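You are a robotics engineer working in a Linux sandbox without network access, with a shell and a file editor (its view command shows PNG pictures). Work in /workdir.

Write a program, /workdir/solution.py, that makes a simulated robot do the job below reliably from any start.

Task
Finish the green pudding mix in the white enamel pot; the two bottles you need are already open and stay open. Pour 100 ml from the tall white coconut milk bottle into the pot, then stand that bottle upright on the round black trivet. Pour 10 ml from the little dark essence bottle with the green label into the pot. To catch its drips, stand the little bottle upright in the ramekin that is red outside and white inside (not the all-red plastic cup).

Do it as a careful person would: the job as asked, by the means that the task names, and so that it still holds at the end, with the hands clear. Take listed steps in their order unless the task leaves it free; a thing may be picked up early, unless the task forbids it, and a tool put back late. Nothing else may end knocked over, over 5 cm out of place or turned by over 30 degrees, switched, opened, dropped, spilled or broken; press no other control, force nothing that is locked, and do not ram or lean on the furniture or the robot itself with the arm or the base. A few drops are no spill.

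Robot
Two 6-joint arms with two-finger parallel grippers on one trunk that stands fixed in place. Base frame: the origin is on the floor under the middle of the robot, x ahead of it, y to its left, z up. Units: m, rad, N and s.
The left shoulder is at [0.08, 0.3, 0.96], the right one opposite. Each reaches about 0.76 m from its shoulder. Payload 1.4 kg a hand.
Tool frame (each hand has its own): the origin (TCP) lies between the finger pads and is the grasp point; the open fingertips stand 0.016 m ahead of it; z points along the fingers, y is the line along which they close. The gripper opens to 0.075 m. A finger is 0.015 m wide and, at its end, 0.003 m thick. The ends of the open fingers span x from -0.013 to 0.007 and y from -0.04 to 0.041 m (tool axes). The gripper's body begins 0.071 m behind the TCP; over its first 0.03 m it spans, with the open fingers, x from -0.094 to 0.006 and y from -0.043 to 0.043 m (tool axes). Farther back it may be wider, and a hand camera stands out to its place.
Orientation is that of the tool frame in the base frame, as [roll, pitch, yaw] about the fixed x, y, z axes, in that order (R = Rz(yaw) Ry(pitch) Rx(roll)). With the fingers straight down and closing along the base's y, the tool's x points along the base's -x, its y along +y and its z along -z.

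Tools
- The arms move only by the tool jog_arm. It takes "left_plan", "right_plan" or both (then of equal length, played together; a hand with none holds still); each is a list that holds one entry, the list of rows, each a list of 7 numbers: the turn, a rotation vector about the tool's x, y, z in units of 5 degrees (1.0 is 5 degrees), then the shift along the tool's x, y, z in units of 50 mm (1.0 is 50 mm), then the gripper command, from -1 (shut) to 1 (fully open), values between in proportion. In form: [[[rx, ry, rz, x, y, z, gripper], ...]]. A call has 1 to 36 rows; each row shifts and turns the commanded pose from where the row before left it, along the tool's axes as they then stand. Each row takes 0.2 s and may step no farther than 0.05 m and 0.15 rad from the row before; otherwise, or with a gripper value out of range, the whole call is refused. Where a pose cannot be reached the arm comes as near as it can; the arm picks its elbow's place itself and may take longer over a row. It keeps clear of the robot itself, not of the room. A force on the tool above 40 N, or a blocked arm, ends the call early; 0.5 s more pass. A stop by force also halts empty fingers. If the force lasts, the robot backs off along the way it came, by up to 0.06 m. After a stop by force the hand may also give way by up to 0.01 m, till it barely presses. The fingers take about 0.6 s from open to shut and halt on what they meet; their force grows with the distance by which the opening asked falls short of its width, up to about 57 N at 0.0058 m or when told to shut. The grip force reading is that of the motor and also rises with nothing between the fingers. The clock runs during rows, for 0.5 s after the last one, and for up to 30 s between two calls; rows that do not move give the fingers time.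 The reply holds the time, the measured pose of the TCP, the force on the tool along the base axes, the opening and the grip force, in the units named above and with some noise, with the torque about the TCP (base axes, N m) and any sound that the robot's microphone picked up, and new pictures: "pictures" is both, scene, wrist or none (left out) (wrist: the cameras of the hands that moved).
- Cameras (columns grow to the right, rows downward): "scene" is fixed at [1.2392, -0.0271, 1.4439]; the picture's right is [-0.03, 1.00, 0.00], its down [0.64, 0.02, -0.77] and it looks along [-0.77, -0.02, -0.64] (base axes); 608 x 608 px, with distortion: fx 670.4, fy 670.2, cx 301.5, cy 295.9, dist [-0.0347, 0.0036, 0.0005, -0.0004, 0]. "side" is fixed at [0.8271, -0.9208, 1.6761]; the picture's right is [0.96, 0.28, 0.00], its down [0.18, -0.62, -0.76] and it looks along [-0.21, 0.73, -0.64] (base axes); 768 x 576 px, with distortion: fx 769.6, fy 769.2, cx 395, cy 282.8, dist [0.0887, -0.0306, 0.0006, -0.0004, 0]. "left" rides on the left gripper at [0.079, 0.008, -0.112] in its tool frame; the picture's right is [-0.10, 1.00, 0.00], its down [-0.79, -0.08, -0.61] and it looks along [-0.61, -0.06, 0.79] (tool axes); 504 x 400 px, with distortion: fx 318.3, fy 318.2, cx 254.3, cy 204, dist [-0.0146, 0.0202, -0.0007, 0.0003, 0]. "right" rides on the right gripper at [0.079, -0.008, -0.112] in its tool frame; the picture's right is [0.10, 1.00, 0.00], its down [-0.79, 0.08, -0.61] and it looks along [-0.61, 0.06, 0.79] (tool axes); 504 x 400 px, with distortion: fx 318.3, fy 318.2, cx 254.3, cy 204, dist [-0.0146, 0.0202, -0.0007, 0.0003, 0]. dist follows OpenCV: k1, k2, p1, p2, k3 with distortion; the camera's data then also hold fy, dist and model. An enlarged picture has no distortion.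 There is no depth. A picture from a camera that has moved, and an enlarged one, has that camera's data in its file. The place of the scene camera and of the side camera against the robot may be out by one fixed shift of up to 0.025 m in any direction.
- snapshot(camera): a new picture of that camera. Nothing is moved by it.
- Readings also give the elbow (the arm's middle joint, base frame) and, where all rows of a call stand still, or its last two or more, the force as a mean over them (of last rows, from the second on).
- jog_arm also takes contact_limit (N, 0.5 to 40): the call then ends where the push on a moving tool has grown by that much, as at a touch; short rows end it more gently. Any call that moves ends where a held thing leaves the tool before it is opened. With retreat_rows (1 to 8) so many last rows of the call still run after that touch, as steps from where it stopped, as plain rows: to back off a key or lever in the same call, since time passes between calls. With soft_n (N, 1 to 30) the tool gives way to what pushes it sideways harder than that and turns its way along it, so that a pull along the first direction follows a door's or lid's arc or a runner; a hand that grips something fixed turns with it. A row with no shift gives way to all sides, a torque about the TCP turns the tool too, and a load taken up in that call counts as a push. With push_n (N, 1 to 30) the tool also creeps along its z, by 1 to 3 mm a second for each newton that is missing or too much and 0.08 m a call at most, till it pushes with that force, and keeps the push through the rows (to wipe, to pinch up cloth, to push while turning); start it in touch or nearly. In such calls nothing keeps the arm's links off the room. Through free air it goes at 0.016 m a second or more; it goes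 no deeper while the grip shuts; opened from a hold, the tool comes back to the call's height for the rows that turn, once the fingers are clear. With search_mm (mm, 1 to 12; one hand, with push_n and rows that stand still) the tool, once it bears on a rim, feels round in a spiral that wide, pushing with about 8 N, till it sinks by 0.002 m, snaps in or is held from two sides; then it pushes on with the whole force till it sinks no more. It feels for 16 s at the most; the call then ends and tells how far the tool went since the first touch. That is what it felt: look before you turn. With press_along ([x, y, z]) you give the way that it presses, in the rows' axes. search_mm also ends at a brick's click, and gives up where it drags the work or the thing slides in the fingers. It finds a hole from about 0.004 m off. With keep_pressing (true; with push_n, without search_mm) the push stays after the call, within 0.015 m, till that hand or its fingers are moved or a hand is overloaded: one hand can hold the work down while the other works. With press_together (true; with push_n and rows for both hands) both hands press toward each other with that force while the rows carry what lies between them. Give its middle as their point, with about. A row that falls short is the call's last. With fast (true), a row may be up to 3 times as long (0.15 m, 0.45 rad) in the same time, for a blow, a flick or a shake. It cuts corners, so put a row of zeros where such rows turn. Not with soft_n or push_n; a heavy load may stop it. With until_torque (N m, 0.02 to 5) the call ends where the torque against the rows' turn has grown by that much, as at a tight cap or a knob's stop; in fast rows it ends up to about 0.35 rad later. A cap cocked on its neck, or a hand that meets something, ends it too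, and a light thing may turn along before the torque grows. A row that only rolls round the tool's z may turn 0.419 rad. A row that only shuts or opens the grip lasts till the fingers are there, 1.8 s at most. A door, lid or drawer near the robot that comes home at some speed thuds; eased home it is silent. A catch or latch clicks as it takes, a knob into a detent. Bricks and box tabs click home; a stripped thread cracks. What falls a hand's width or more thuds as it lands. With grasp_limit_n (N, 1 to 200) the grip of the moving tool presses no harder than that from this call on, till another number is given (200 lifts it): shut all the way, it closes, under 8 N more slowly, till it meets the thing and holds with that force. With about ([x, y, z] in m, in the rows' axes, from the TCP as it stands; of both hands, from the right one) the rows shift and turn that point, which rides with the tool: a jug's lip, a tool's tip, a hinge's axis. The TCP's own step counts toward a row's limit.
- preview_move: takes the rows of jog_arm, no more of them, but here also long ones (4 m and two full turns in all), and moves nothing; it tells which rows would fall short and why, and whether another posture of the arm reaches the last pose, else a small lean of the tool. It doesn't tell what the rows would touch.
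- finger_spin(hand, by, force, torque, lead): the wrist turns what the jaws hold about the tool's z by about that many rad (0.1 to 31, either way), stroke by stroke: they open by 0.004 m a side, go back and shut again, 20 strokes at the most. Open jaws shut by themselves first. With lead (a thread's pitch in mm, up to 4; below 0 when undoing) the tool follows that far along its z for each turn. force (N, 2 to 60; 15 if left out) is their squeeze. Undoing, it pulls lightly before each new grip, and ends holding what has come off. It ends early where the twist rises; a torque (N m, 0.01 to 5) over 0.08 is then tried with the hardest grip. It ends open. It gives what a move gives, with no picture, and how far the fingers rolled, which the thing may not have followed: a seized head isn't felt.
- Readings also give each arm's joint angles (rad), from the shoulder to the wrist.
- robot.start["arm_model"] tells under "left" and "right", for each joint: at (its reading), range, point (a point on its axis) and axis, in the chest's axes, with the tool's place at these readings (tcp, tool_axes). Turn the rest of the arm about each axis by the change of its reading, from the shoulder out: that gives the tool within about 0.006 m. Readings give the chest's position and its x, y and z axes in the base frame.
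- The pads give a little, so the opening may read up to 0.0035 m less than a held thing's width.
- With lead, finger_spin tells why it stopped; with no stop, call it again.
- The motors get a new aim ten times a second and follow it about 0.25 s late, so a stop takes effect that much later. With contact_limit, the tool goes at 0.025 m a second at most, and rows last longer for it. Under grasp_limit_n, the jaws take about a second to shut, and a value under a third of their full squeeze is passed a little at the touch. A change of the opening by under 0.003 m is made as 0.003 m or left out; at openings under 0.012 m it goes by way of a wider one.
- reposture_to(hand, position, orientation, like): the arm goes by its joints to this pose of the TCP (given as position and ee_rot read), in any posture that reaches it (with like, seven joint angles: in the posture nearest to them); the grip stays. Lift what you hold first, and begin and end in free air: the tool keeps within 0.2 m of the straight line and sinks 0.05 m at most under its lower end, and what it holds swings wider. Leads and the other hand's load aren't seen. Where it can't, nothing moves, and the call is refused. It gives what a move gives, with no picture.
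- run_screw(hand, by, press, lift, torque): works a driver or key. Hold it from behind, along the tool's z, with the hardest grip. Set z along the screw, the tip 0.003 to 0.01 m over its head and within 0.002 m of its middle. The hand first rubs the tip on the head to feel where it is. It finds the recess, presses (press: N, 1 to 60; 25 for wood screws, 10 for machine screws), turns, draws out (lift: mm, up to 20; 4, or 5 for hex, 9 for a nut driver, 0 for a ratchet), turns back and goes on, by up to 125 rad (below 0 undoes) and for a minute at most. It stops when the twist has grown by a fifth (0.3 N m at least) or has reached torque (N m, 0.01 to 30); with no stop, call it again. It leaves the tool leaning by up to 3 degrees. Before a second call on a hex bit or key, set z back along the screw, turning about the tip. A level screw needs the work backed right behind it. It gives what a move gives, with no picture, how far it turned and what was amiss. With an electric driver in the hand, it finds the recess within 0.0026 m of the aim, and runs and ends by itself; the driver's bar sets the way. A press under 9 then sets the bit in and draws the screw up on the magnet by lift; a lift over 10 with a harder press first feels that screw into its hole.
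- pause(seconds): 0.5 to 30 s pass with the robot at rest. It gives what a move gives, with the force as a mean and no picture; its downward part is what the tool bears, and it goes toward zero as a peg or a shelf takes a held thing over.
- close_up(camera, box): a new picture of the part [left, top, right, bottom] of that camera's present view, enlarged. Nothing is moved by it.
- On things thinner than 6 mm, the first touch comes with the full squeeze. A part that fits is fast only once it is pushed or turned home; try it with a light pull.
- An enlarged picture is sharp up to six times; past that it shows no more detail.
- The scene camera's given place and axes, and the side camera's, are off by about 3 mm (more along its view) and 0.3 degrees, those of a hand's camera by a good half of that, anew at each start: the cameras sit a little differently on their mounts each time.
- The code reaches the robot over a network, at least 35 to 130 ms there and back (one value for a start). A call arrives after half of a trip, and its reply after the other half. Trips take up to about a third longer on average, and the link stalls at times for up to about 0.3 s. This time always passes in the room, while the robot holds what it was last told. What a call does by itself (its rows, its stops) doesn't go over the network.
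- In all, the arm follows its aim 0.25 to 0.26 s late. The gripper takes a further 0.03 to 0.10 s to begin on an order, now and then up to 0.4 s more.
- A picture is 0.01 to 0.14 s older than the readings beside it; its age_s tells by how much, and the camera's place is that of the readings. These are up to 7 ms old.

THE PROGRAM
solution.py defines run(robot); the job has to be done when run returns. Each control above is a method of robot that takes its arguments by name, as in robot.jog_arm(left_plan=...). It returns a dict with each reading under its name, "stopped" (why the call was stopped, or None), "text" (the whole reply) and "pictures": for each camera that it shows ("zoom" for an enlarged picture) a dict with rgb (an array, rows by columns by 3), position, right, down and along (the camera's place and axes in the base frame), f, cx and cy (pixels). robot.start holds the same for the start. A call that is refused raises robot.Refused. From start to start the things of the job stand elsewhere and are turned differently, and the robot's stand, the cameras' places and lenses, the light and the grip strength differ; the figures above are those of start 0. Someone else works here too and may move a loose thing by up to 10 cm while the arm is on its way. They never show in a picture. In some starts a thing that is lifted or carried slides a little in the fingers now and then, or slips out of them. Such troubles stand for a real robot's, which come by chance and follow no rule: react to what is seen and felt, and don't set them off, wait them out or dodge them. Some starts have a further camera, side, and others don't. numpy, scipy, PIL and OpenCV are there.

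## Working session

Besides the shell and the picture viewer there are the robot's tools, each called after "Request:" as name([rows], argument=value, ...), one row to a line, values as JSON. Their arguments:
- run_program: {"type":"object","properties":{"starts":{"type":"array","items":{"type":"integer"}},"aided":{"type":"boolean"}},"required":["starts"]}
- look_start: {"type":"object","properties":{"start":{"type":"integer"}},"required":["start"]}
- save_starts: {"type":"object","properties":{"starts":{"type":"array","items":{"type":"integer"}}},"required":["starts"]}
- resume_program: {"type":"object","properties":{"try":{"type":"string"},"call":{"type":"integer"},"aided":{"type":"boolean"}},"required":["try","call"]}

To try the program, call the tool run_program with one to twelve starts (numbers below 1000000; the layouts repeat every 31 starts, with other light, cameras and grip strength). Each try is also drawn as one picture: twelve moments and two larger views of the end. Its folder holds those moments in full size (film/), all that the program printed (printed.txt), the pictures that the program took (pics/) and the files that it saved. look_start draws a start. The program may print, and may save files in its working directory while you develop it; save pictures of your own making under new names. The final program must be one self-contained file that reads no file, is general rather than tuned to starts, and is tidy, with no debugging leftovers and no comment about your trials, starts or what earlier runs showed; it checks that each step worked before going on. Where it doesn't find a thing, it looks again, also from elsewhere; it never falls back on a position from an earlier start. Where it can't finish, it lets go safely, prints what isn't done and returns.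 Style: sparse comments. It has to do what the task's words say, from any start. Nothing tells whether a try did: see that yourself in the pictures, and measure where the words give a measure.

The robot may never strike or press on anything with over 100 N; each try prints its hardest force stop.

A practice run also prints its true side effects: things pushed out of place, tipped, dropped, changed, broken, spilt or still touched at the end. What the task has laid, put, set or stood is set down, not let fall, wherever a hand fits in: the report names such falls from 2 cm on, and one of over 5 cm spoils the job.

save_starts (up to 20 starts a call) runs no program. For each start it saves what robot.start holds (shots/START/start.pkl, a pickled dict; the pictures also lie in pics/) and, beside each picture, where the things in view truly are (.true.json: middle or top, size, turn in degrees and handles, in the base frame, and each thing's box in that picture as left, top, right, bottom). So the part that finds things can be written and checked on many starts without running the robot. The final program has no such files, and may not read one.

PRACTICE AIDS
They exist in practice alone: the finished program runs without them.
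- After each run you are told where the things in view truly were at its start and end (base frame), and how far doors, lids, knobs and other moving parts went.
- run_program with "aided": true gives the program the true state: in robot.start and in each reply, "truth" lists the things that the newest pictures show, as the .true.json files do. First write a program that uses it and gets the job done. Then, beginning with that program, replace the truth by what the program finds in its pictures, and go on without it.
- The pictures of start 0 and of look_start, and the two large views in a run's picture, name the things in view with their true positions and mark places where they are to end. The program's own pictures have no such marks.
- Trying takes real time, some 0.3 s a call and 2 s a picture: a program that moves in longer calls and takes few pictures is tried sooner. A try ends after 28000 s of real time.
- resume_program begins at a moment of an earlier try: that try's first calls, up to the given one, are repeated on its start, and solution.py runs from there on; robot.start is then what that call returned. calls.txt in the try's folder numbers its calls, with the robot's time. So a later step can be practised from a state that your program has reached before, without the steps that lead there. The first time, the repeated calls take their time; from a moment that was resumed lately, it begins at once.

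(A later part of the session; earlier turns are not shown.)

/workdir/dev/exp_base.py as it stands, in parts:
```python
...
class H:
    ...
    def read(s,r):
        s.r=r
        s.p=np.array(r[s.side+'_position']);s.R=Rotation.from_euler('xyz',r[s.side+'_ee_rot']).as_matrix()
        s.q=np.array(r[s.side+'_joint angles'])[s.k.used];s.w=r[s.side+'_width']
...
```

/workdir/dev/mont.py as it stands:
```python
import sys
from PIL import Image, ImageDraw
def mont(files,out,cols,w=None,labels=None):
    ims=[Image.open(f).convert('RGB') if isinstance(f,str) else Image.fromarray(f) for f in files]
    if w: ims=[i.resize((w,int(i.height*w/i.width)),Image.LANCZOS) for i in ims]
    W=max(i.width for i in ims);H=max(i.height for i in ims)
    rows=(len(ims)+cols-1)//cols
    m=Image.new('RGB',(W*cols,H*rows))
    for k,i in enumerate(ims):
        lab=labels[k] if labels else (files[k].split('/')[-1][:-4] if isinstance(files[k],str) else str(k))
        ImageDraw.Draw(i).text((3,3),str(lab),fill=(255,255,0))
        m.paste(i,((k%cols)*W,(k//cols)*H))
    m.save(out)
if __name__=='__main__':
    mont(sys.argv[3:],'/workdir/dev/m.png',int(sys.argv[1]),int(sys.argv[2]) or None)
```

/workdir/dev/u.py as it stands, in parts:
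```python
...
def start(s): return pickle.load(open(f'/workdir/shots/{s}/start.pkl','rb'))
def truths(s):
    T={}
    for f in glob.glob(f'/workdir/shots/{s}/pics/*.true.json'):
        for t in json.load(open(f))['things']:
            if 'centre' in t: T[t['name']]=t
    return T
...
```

```bash
cd /workdir; echo ------; cat src/a_kin.py; echo ------; cat dev/u.py; echo -----; cat dev/exp_base.py; ls; ls dev
```

```text
------
import time

import cv2
import numpy as np
from scipy import ndimage, optimize
from scipy.spatial.transform import Rotation

UP = np.array([0.0, 0.0, 1.0])
rad = np.radians


def unit(v):
    v = np.asarray(v, float)
    return v / np.linalg.norm(v, axis=-1, keepdims=True)


def turn(vector):
    return Rotation.from_rotvec(vector).as_matrix()


def turn_of(matrix):
    return Rotation.from_matrix(matrix).as_rotvec()


def tool_axes(heading, dip, roll=0.0):
    """Fingers along a compass heading, dipped below level, rolled about themselves."""
    return turn(UP * heading) @ turn([0, np.pi / 2 + dip, 0]) @ turn(UP * roll)


class Kinematics:
    """Closed-form model of one arm, with its lengths taken from the robot's arm_model."""

    def __init__(self, model, chest):
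        self.used = [i for i, a in enumerate(model["axis"]) if np.linalg.norm(a) > 0.5]
        at = np.array(model["at"])[self.used]
        points = np.array(model["point"])[self.used] + chest
        axes = unit(np.array(model["axis"])[self.used])
        self.low, self.high = np.array(model["range"])[self.used].T
        self.rest = np.array([0, 0, 0, 0, np.pi / 2, 0])
        R, t = np.eye(3), np.zeros(3)
        P, A = [], []
        for point, axis, change in zip(points, axes, self.rest - at):
            P.append(R @ point + t)
            A.append(R @ axis)
            r = turn(axis * change)
            t, R = t + R @ (point - r @ point), R @ r
        tcp = R @ (np.array(model["tcp"]) + chest) + t
        self.sign = np.sign([A[0][2], 1, 1, 1, A[4][0], A[5][2]])
        self.base = np.array([P[0][0], P[0][1], P[1][2]])
        self.inset = P[1][0] - P[0][0]
        self.upper = P[2][2] - P[1][2]
        self.fore = np.linalg.norm(P[3] - P[2])
        self.bend = np.arctan2(P[2][0] - P[3][0], P[3][2] - P[2][2])
        self.link = P[4][2] - P[3][2]
        self.hand = np.array([tcp[0] - P[5][0], 0.0, tcp[2] - P[4][2]])

    def chain(self, q):
        """Shoulder, elbow, pitch joint, wrist, TCP and the tool's axes for joint angles [..., 6]."""
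        a = (np.asarray(q, float) - self.rest) * self.sign
        flat = a.reshape(-1, 6)
        out = np.stack([np.cos(flat[:, 0]), np.sin(flat[:, 0]), 0 * flat[:, 0]], 1)
        pitch = np.cumsum(flat[:, 1:4], 1)
        joints = [self.base + self.inset * out]
        for length, angle in zip((self.upper, self.fore, self.link), (pitch - [0, self.bend, 0]).T):
            joints.append(joints[-1] + length * (np.sin(angle)[:, None] * out + np.cos(angle)[:, None] * UP))
        R = (Rotation.from_euler("ZYX", np.c_[flat[:, 0], pitch[:, 2], flat[:, 4]])
             * Rotation.from_euler("Z", flat[:, 5:6])).as_matrix()
        joints.append(joints[-1] + R @ self.hand)
        return np.stack(joints, 1).reshape(a.shape[:-1] + (5, 3)), R.reshape(a.shape[:-1] + (3, 3))

    def pose(self, q):
        joints, R = self.chain(q)
        return joints[..., 4, :], R

    def solve(self, p, R):
        """Joint angles for tool poses, and how far (rad) they stay from limits and from full stretch."""
        w = p - R @ self.hand - self.base
        yaw = np.arctan2(w[..., 1], w[..., 0])
        c, s = np.cos(yaw), np.sin(yaw)
        ahead = c[..., None] * R[..., 0, :] + s[..., None] * R[..., 1, :]
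        aside = c[..., None] * R[..., 1, :] - s[..., None] * R[..., 0, :]
        pitch = np.arctan2(ahead[..., 2], R[..., 2, 2]) % (2 * np.pi)
        swing = -np.arcsin(np.clip(aside[..., 2], -1, 1))
        roll = np.arctan2(aside[..., 0], aside[..., 1])
        x = np.hypot(w[..., 0], w[..., 1]) - self.inset - self.link * np.sin(pitch)
        z = w[..., 2] - self.link * np.cos(pitch)
        cosine = (x * x + z * z - self.upper ** 2 - self.fore ** 2) / (2 * self.upper * self.fore)
        elbow = np.arccos(np.clip(cosine, -1, 1))
        shoulder = np.arctan2(x, z) - np.arctan2(self.fore * np.sin(elbow), self.upper + self.fore * np.cos(elbow))
        q = np.stack([yaw, shoulder, elbow + self.bend, pitch - shoulder - elbow - self.bend, swing, roll], -1)
        q = q * self.sign + self.rest
        room = np.minimum(q - self.low, self.high - q).min(-1)
        return q, np.minimum(room, np.where(cosine > 1, 1 - cosine, elbow - 0.1))
------
import json,sys,glob,pickle,os
import numpy as np, cv2
from PIL import Image
sys.path.insert(0,'/workdir/dev')
from mont import mont
exec(open('/workdir/src/a_kin.py').read())
exec(open('/workdir/dev/exp_base.py').read())
def load(f):
    f=f[:-4] if f.endswith('.png') else f
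    c=json.load(open(f+'.json'))
    c={k:(np.array(v) if isinstance(v,list) else v) for k,v in c.items()}
    c['rgb']=np.array(Image.open(f+'.png').convert('RGB'))
    return c
def ray(c,u,v):
    return unit(c['along']+(u-c['cx'])/c['f']*c['right']+(v-c['cy'])/c['f']*c['down'])
def start(s): return pickle.load(open(f'/workdir/shots/{s}/start.pkl','rb'))
def truths(s):
    T={}
    for f in glob.glob(f'/workdir/shots/{s}/pics/*.true.json'):
        for t in json.load(open(f))['things']:
            if 'centre' in t: T[t['name']]=t
    return T
def merid(c,base,rr,z0,z1,s):
    v=unit((c['position']-base)*[1,1,0]);e=np.cross(UP,v)
    xs=np.arange(-rr,rr,s);zs=np.arange(z1,z0,-s)
    X=base+xs[None,:,None]*e+zs[:,None,None]*UP
    uv=proj(c,X).astype(np.float32)
    im=cv2.remap(c['rgb'],uv[...,0],uv[...,1],cv2.INTER_CUBIC)
    im=(255*(im/255.)**0.7).astype(np.uint8)
    for z in np.arange(0,z1,0.01):
        y=min(int((z1-z)/s),len(im)-1);im[y,::4]=(255,0,255);cv2.putText(im,str(int(round(z*1000))),(0,y),0,0.35,(255,255,0))
    for x in np.arange(-0.2,0.2,0.01):
        if abs(x)<rr-s: im[::4,int((x+rr)/s)]=(255,0,255) if abs(x)>1e-5 else (255,255,0)
    return im
def hcat(L,out='dev/m.png'):
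    H_=max(i.shape[0] for i in L)
    Image.fromarray(np.hstack([np.pad(i,((0,H_-i.shape[0]),(0,4),(0,0))) for i in L])).save(out)
-----
import pickle, json
np.set_printoptions(precision=4,suppress=True,linewidth=150)
class H:
    def __init__(s,robot,side,start=None):
        s.robot=robot;s.side=side
        st=start or robot.start
        s.k=Kinematics(st['arm_model'][side],np.array(st['chest position']))
        s.read(robot.start);s.aim=(s.p,s.R);s.grip=1.0
    def read(s,r):
        s.r=r
        s.p=np.array(r[s.side+'_position']);s.R=Rotation.from_euler('xyz',r[s.side+'_ee_rot']).as_matrix()
        s.q=np.array(r[s.side+'_joint angles'])[s.k.used];s.w=r[s.side+'_width']
    def follow(s,poses,hold=0,**kw):
        rows=[]
        for p,R in poses:
            rows.append([*(turn_of(s.aim[1].T@R)/rad(5)),*(s.aim[1].T@(p-s.aim[0])/0.05),s.grip]);s.aim=(p,R)
        rows+=[[0]*6+[s.grip]]*hold
        while rows:
            r=s.robot.jog_arm(**{s.side+'_plan':[[list(map(float,x)) for x in rows[:36]]]},**kw);rows=rows[36:]
            s.read(r)
            if r['stopped'] or 'reach' in r['text'] or 'sound' in r['text'] or 'hear' in r['text']: print('!!',r['stopped'],[l for l in r['text'].split('\n') if not l.startswith(('left_','right_','chest'))])
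        return r
    def joint(s,p,R,step=0.03,ang=0.1,**kw):
        q0,m0=s.k.solve(*s.aim);q1,m=s.k.solve(p,R)
        if m<0: print('unreachable',q1,m)
        P,RR=s.k.pose(np.linspace(q0,q1,50))
        n=int(np.ceil(max(1,np.linalg.norm(np.diff(P,axis=0),axis=1).max()*49/step,max(np.linalg.norm(turn_of(a.T@b)) for a,b in zip(RR,RR[1:]))*49/ang)))
        P,RR=s.k.pose(np.linspace(q0,q1,n+1)[1:])
        return s.follow(list(zip(P,RR)),**kw)
    def line(s,p,R=None,step=0.02,ang=0.08,**kw):
        p0,R0=s.aim;R=R0 if R is None else R
        v=turn_of(R0.T@R);n=int(np.ceil(max(1,np.linalg.norm(p-p0)/step,np.linalg.norm(v)/ang)))
        return s.follow([(p0+(p-p0)*t,R0@turn(v*t)) for t in np.arange(1,n+1)/n],**kw)
    def show(s,tag=''):
        r=s.r
        print(tag,'t',r['time_s'],'p',s.p,'err',(s.p-s.aim[0])*1000,np.degrees(turn_of(s.R@s.aim[1].T)).round(2),'q',s.q,'w',s.w,'F',r[s.side+'_wrist_force'],r.get(s.side+'_mean force'),'T',r[s.side+'_torque'],r[s.side+'_grip_force'])
def truth(r,name):
    for t in r['truth']:
        if t['name']==name and 'centre' in t: return t
def proj(c,X):
    d=np.asarray(X)-c['position'];z=d@c['along'];x=d@c['right']/z;y=d@c['down']/z
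    if 'dist' in c:
        k1,k2,p1,p2,k3=c['dist'];r2=x*x+y*y;g=1+k1*r2+k2*r2*r2
        x,y=x*g+2*p1*x*y+p2*(r2+2*x*x),y*g+p1*(r2+2*y*y)+2*p2*x*y
    return np.stack([c['cx']+c['f']*x,c['cy']+c.get('fy',c['f'])*y],-1)
def zoom(robot,cam,c,X,size):
    u,v=proj(c,X);h=size/2*c['f']/((np.asarray(X)-c['position'])@c['along'])
    Hh,W=c['rgb'].shape[:2]
    return robot.close_up(camera=cam,box=[int(max(0,u-h)),int(max(0,v-h)),int(min(W,u+h)),int(min(Hh,v+h))])
def grab_milk(robot,h,dy=0.007):
    st=robot.start
    b=np.array(truth(st,'coconut milk bottle')['centre']);b[2]=0.87
    d=b-h.k.base;hd=np.arctan2(d[1],d[0]);R=tool_axes(hd,rad(15))
    fw=np.array([np.cos(hd),np.sin(hd),0]);lf=np.cross(UP,fw)
    h.joint(b-0.2*fw+0.08*UP,tool_axes(hd,rad(50)))
    h.joint(b-0.13*fw+0.02*UP,tool_axes(hd,rad(30)))
    h.joint(b-0.10*fw,R)
    h.line(b-0.055*fw+dy*lf,R)
    h.line(b+0.005*fw+dy*lf-0.006*UP,R,step=0.01)
    h.grip=-1;h.follow([],hold=4)
    return hd,fw,lf
def potc(st):
    t=truth(st,'enamel pot');pot=np.array(t['centre'])+0.024*np.array([np.cos(rad(t['yaw'])),np.sin(rad(t['yaw'])),0]);pot[2]=0.852
    return pot
def qgo(h,q1,step=0.03,ang=0.1,**kw):
    q1=q1.copy();q1[2]=max(q1[2],0.33)
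    return h.joint(*h.k.pose(q1),step=step,ang=ang,**kw)
def dq(h): return h.k.solve(*h.aim)[0]-h.q
dev
pics
runs
shots
solution.py
src
start0
e2.py
e3.py
e4.py
e5.py
exp_base.py
kin.py
m.png
mont.py
scene_m0.png
scene_m1.png
scene_m2.png
scene_m3.png
u.py
```

View /workdir/dev/m.png

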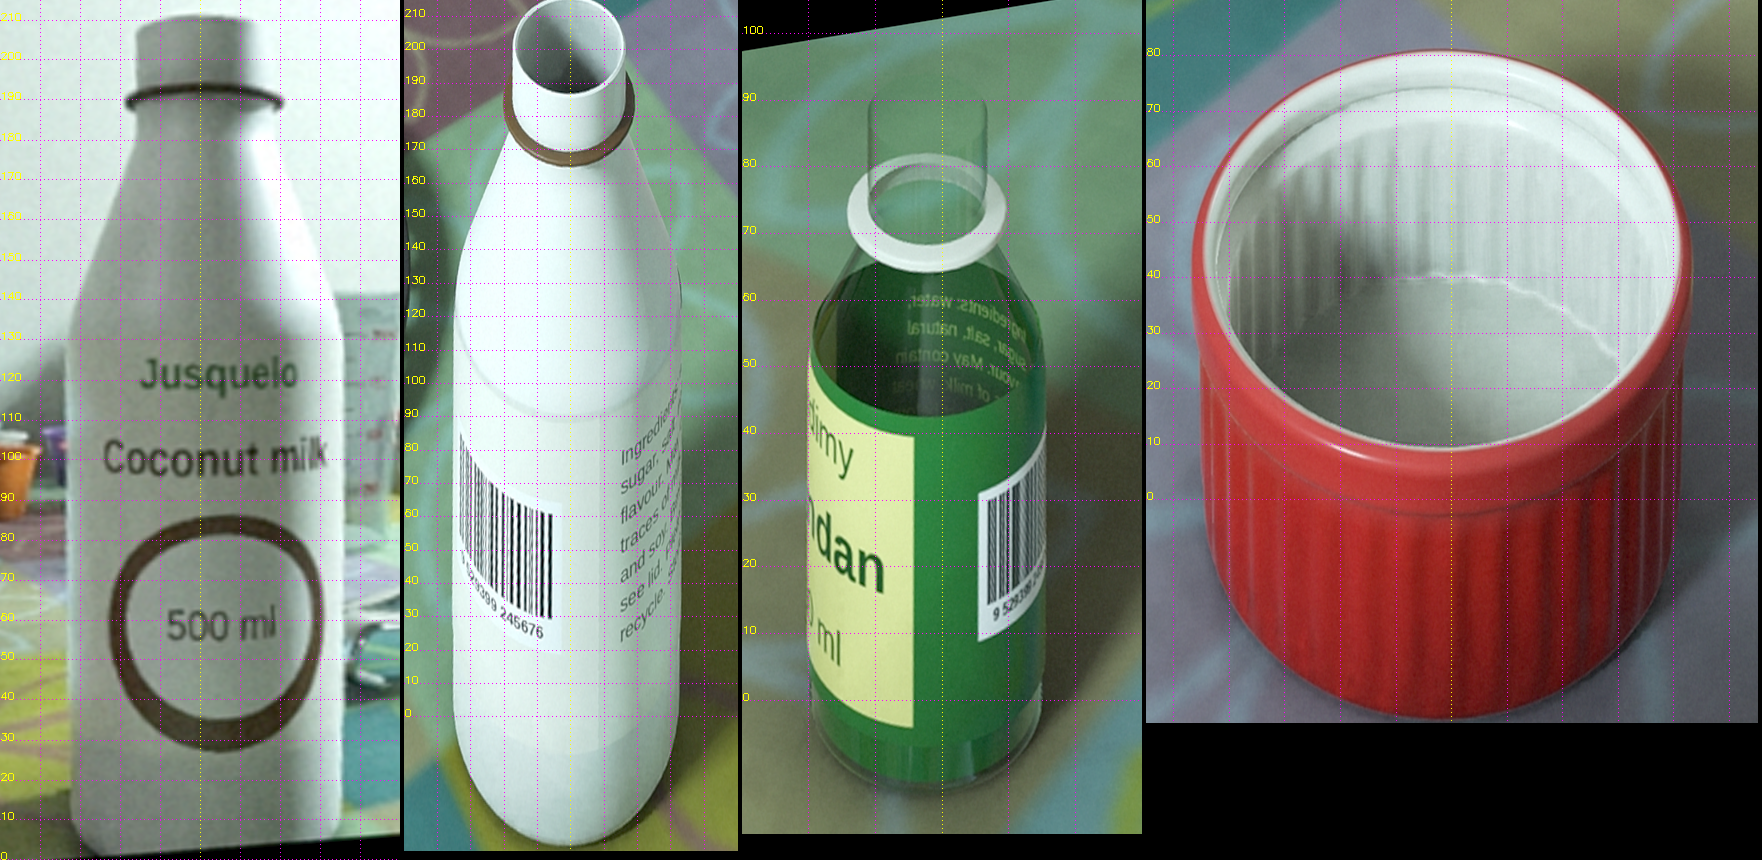

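```bash
cd /workdir
cat > dev/t.py <<'E'
exec(open('/workdir/dev/u.py').read())
for s in range(40):
    st=start(s);T=truths(s);p=np.array(T['enamel pot']['centre'])
    o=''
    for c in('scene','side'):
        if c in st['pictures']:
            d=np.array(st['pictures'][c]['position'])-p
            o+=' %s az %4.0f el %2.0f d %.2f f %4.0f'%(c,np.degrees(np.arctan2(d[1],d[0])),np.degrees(np.arctan2(d[2],np.hypot(d[0],d[1]))),np.linalg.norm(d),st['pictures'][c]['f'])
    print(s,o)
print(st['pictures']['scene'].keys()); print(list(T)); print(T['enamel pot'])
E
python dev/t.py
```

```text
0  scene az  -14 el 50 d 0.83 f  670 side az  -84 el 40 d 1.34 f  770
1  scene az  -53 el 46 d 0.96 f  598 side az -115 el 49 d 1.12 f  682
2  scene az   32 el 71 d 0.90 f  573 side az -130 el 51 d 1.44 f  770
3  scene az  -80 el 53 d 1.01 f  604 side az   -4 el 45 d 0.83 f  674
4  scene az  -84 el 52 d 1.01 f  605 side az   23 el 67 d 0.86 f  573
5  scene az  -58 el 60 d 0.92 f  687 side az  -47 el 55 d 1.65 f  770
6  scene az  -86 el 44 d 1.03 f  636 side az  -17 el 56 d 0.89 f  616
7  scene az   67 el 67 d 0.95 f  565 side az  -72 el 57 d 0.90 f  584
8  scene az  -45 el 65 d 0.91 f  618 side az -142 el 49 d 1.10 f  695
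9  scene az  -71 el 40 d 1.05 f  624 side az  -24 el 43 d 1.28 f  770
10  scene az  -53 el 45 d 0.98 f  606 side az -125 el 42 d 1.13 f  555
11  scene az  -84 el 53 d 1.01 f  592 side az   95 el 59 d 0.89 f  750
12  scene az  -71 el 46 d 1.30 f  791 side az  -28 el 58 d 0.89 f  577
13  scene az  -56 el 49 d 0.93 f  627 side az   99 el 59 d 0.91 f  679
14  scene az  -10 el 64 d 0.89 f  597 side az  -54 el 44 d 1.27 f  770
15  scene az  -70 el 49 d 0.99 f  619 side az  -61 el 46 d 1.72 f  770
16  scene az  -54 el 47 d 0.96 f  610 side az  -47 el 43 d 1.69 f  770
17  scene az  -45 el 46 d 0.86 f  654 side az  -36 el 39 d 1.58 f  770
18  scene az  -28 el 40 d 1.17 f  791 side az  -81 el 38 d 0.94 f  726
19  scene az  -76 el 62 d 0.93 f  595 side az   61 el 68 d 0.91 f  728
20  scene az -121 el 51 d 1.10 f  547 side az  -47 el 65 d 0.94 f  597
21  scene az  -21 el 46 d 0.84 f  699 side az  -66 el 38 d 1.27 f  770
22  scene az   48 el 72 d 0.93 f  595 side az  -49 el 43 d 1.21 f  770
23  scene az  -46 el 41 d 1.30 f  791 side az  -67 el 47 d 1.77 f  770
24  scene az  -99 el 55 d 1.08 f  538 side az   81 el 68 d 0.96 f  717
25  scene az  -43 el 64 d 1.00 f  611 side az  -79 el 57 d 1.80 f  770
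26  scene az  136 el 57 d 1.01 f  529 side az   22 el 71 d 0.89 f  569
27  scene az  139 el 57 d 1.04 f  592 side az    3 el 66 d 0.95 f  567
28  scene az  -66 el 44 d 0.99 f  634 side az  -37 el 43 d 1.68 f  770
29  scene az  -93 el 61 d 0.89 f  629 side az   11 el 64 d 0.87 f  731
30  scene az  -73 el 46 d 0.94 f  616 side az  -18 el 47 d 1.19 f  770
31  scene az  -62 el 57 d 0.96 f  588 side az  -74 el 50 d 1.74 f  770
32  scene az  -23 el 58 d 0.93 f  601 side az -127 el 50 d 1.13 f  560
33  scene az   66 el 69 d 0.90 f  635 side az -132 el 50 d 1.09 f  689
34  scene az  -42 el 54 d 0.93 f  677 side az  -57 el 46 d 1.71 f  770
35  scene az  -89 el 38 d 1.01 f  597 side az  -21 el 49 d 0.82 f  635
36  scene az  -69 el 45 d 1.26 f  791 side az  -20 el 55 d 0.83 f  602
37  scene az  -73 el 59 d 1.02 f  603 side az   80 el 68 d 0.94 f  695
38  scene az   31 el 63 d 0.86 f  658 side az  -70 el 54 d 0.88 f  596
39  scene az  -83 el 45 d 0.96 f  570 side az   29 el 68 d 0.87 f  575
dict_keys(['position', 'right', 'down', 'along', 'f', 'cx', 'cy', 'fy', 'dist', 'model', 'age_s', 'rgb'])
['coconut milk bottle', 'enamel pot', 'pandan essence bottle', 'ramekin', 'fluted pudding mould', 'trivet', 'lid', 'banana slice', 'gas knob', 'cartridge lock', 'cartridge cover']
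{'name': 'enamel pot', 'centre': [0.687, 0.134, 0.806], 'size': [0.258, 0.21, 0.092], 'yaw': -45.0, 'tilt': 0, 'foot_top_z': [0.76, 0.852], 'box': [24, 293, 216, 408]}
```

View /workdir/runs/003_start0/pics/005_zoom.png

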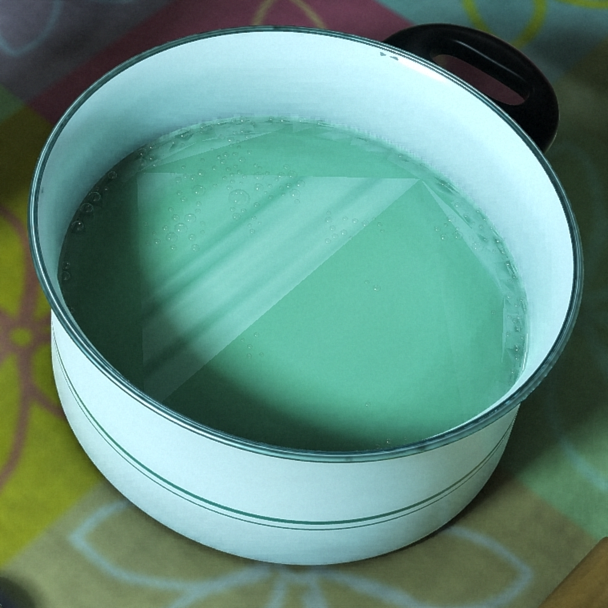

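View /workdir/dev/scene_m0.png

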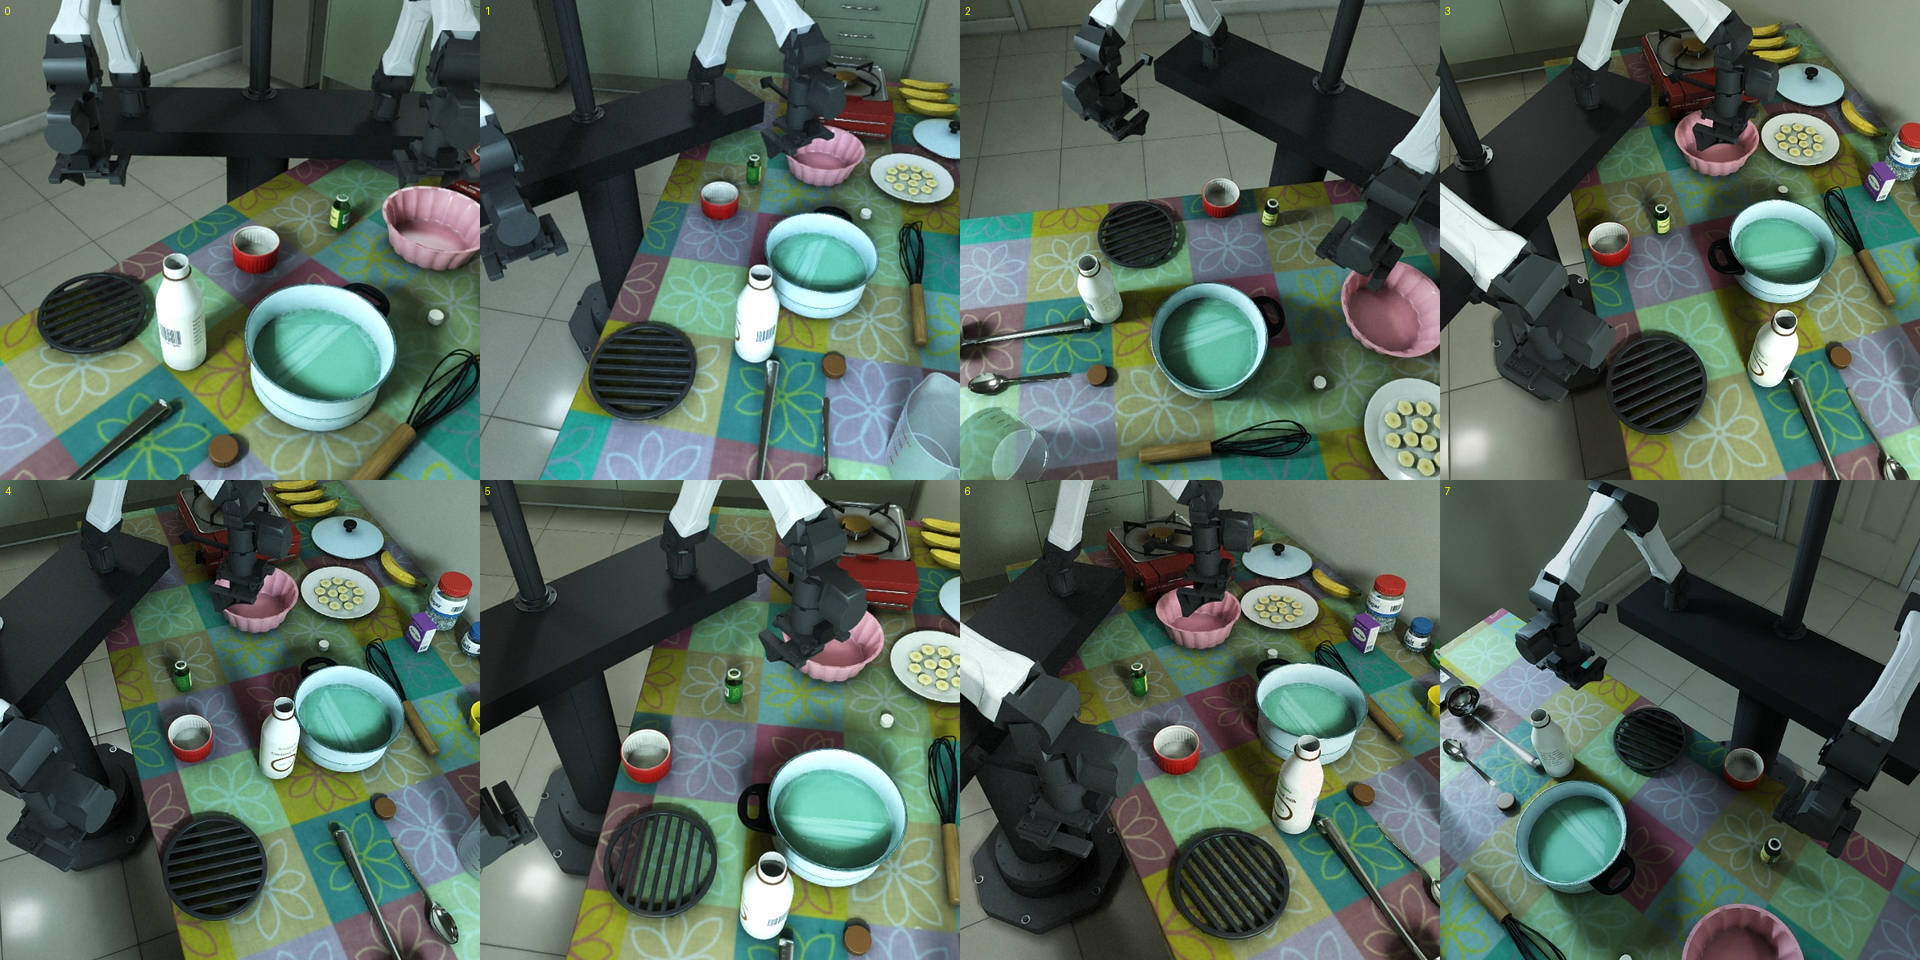

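```bash
cd /workdir; python dev/mont.py 4 480 runs/004_start0/pics/002_right.png runs/004_start0/pics/003_right.png runs/004_start0/pics/004_right.png runs/004_start0/pics/007_right.png runs/007_start14/pics/007_left.png runs/007_start14/pics/010_left.png runs/007_start14/pics/012_left.png runs/005_start0/pics/010_right.png; ls runs runs/007_start14 runs/007_start14/pics | head -60
```

```text
runs:
003_start0
004_start0
005_start0
006_start0
007_start0
007_start14

runs/007_start14:
calls.txt
film
film.png
pics
printed.txt
solution.py

runs/007_start14/pics:
000_left.json
000_left.png
000_right.json
000_right.png
000_scene.json
000_scene.png
000_side.json
000_side.png
002_zoom.json
002_zoom.png
005_zoom.json
005_zoom.png
007_left.json
007_left.png
010_left.json
010_left.png
012_left.json
012_left.png
018_zoom.json
018_zoom.png
026_zoom.json
026_zoom.png
034_zoom.json
034_zoom.png
037_zoom.json
037_zoom.png
043_zoom.json
043_zoom.png
051_zoom.json
051_zoom.png
056_left.json
056_left.png
060_zoom.json
060_zoom.png
```

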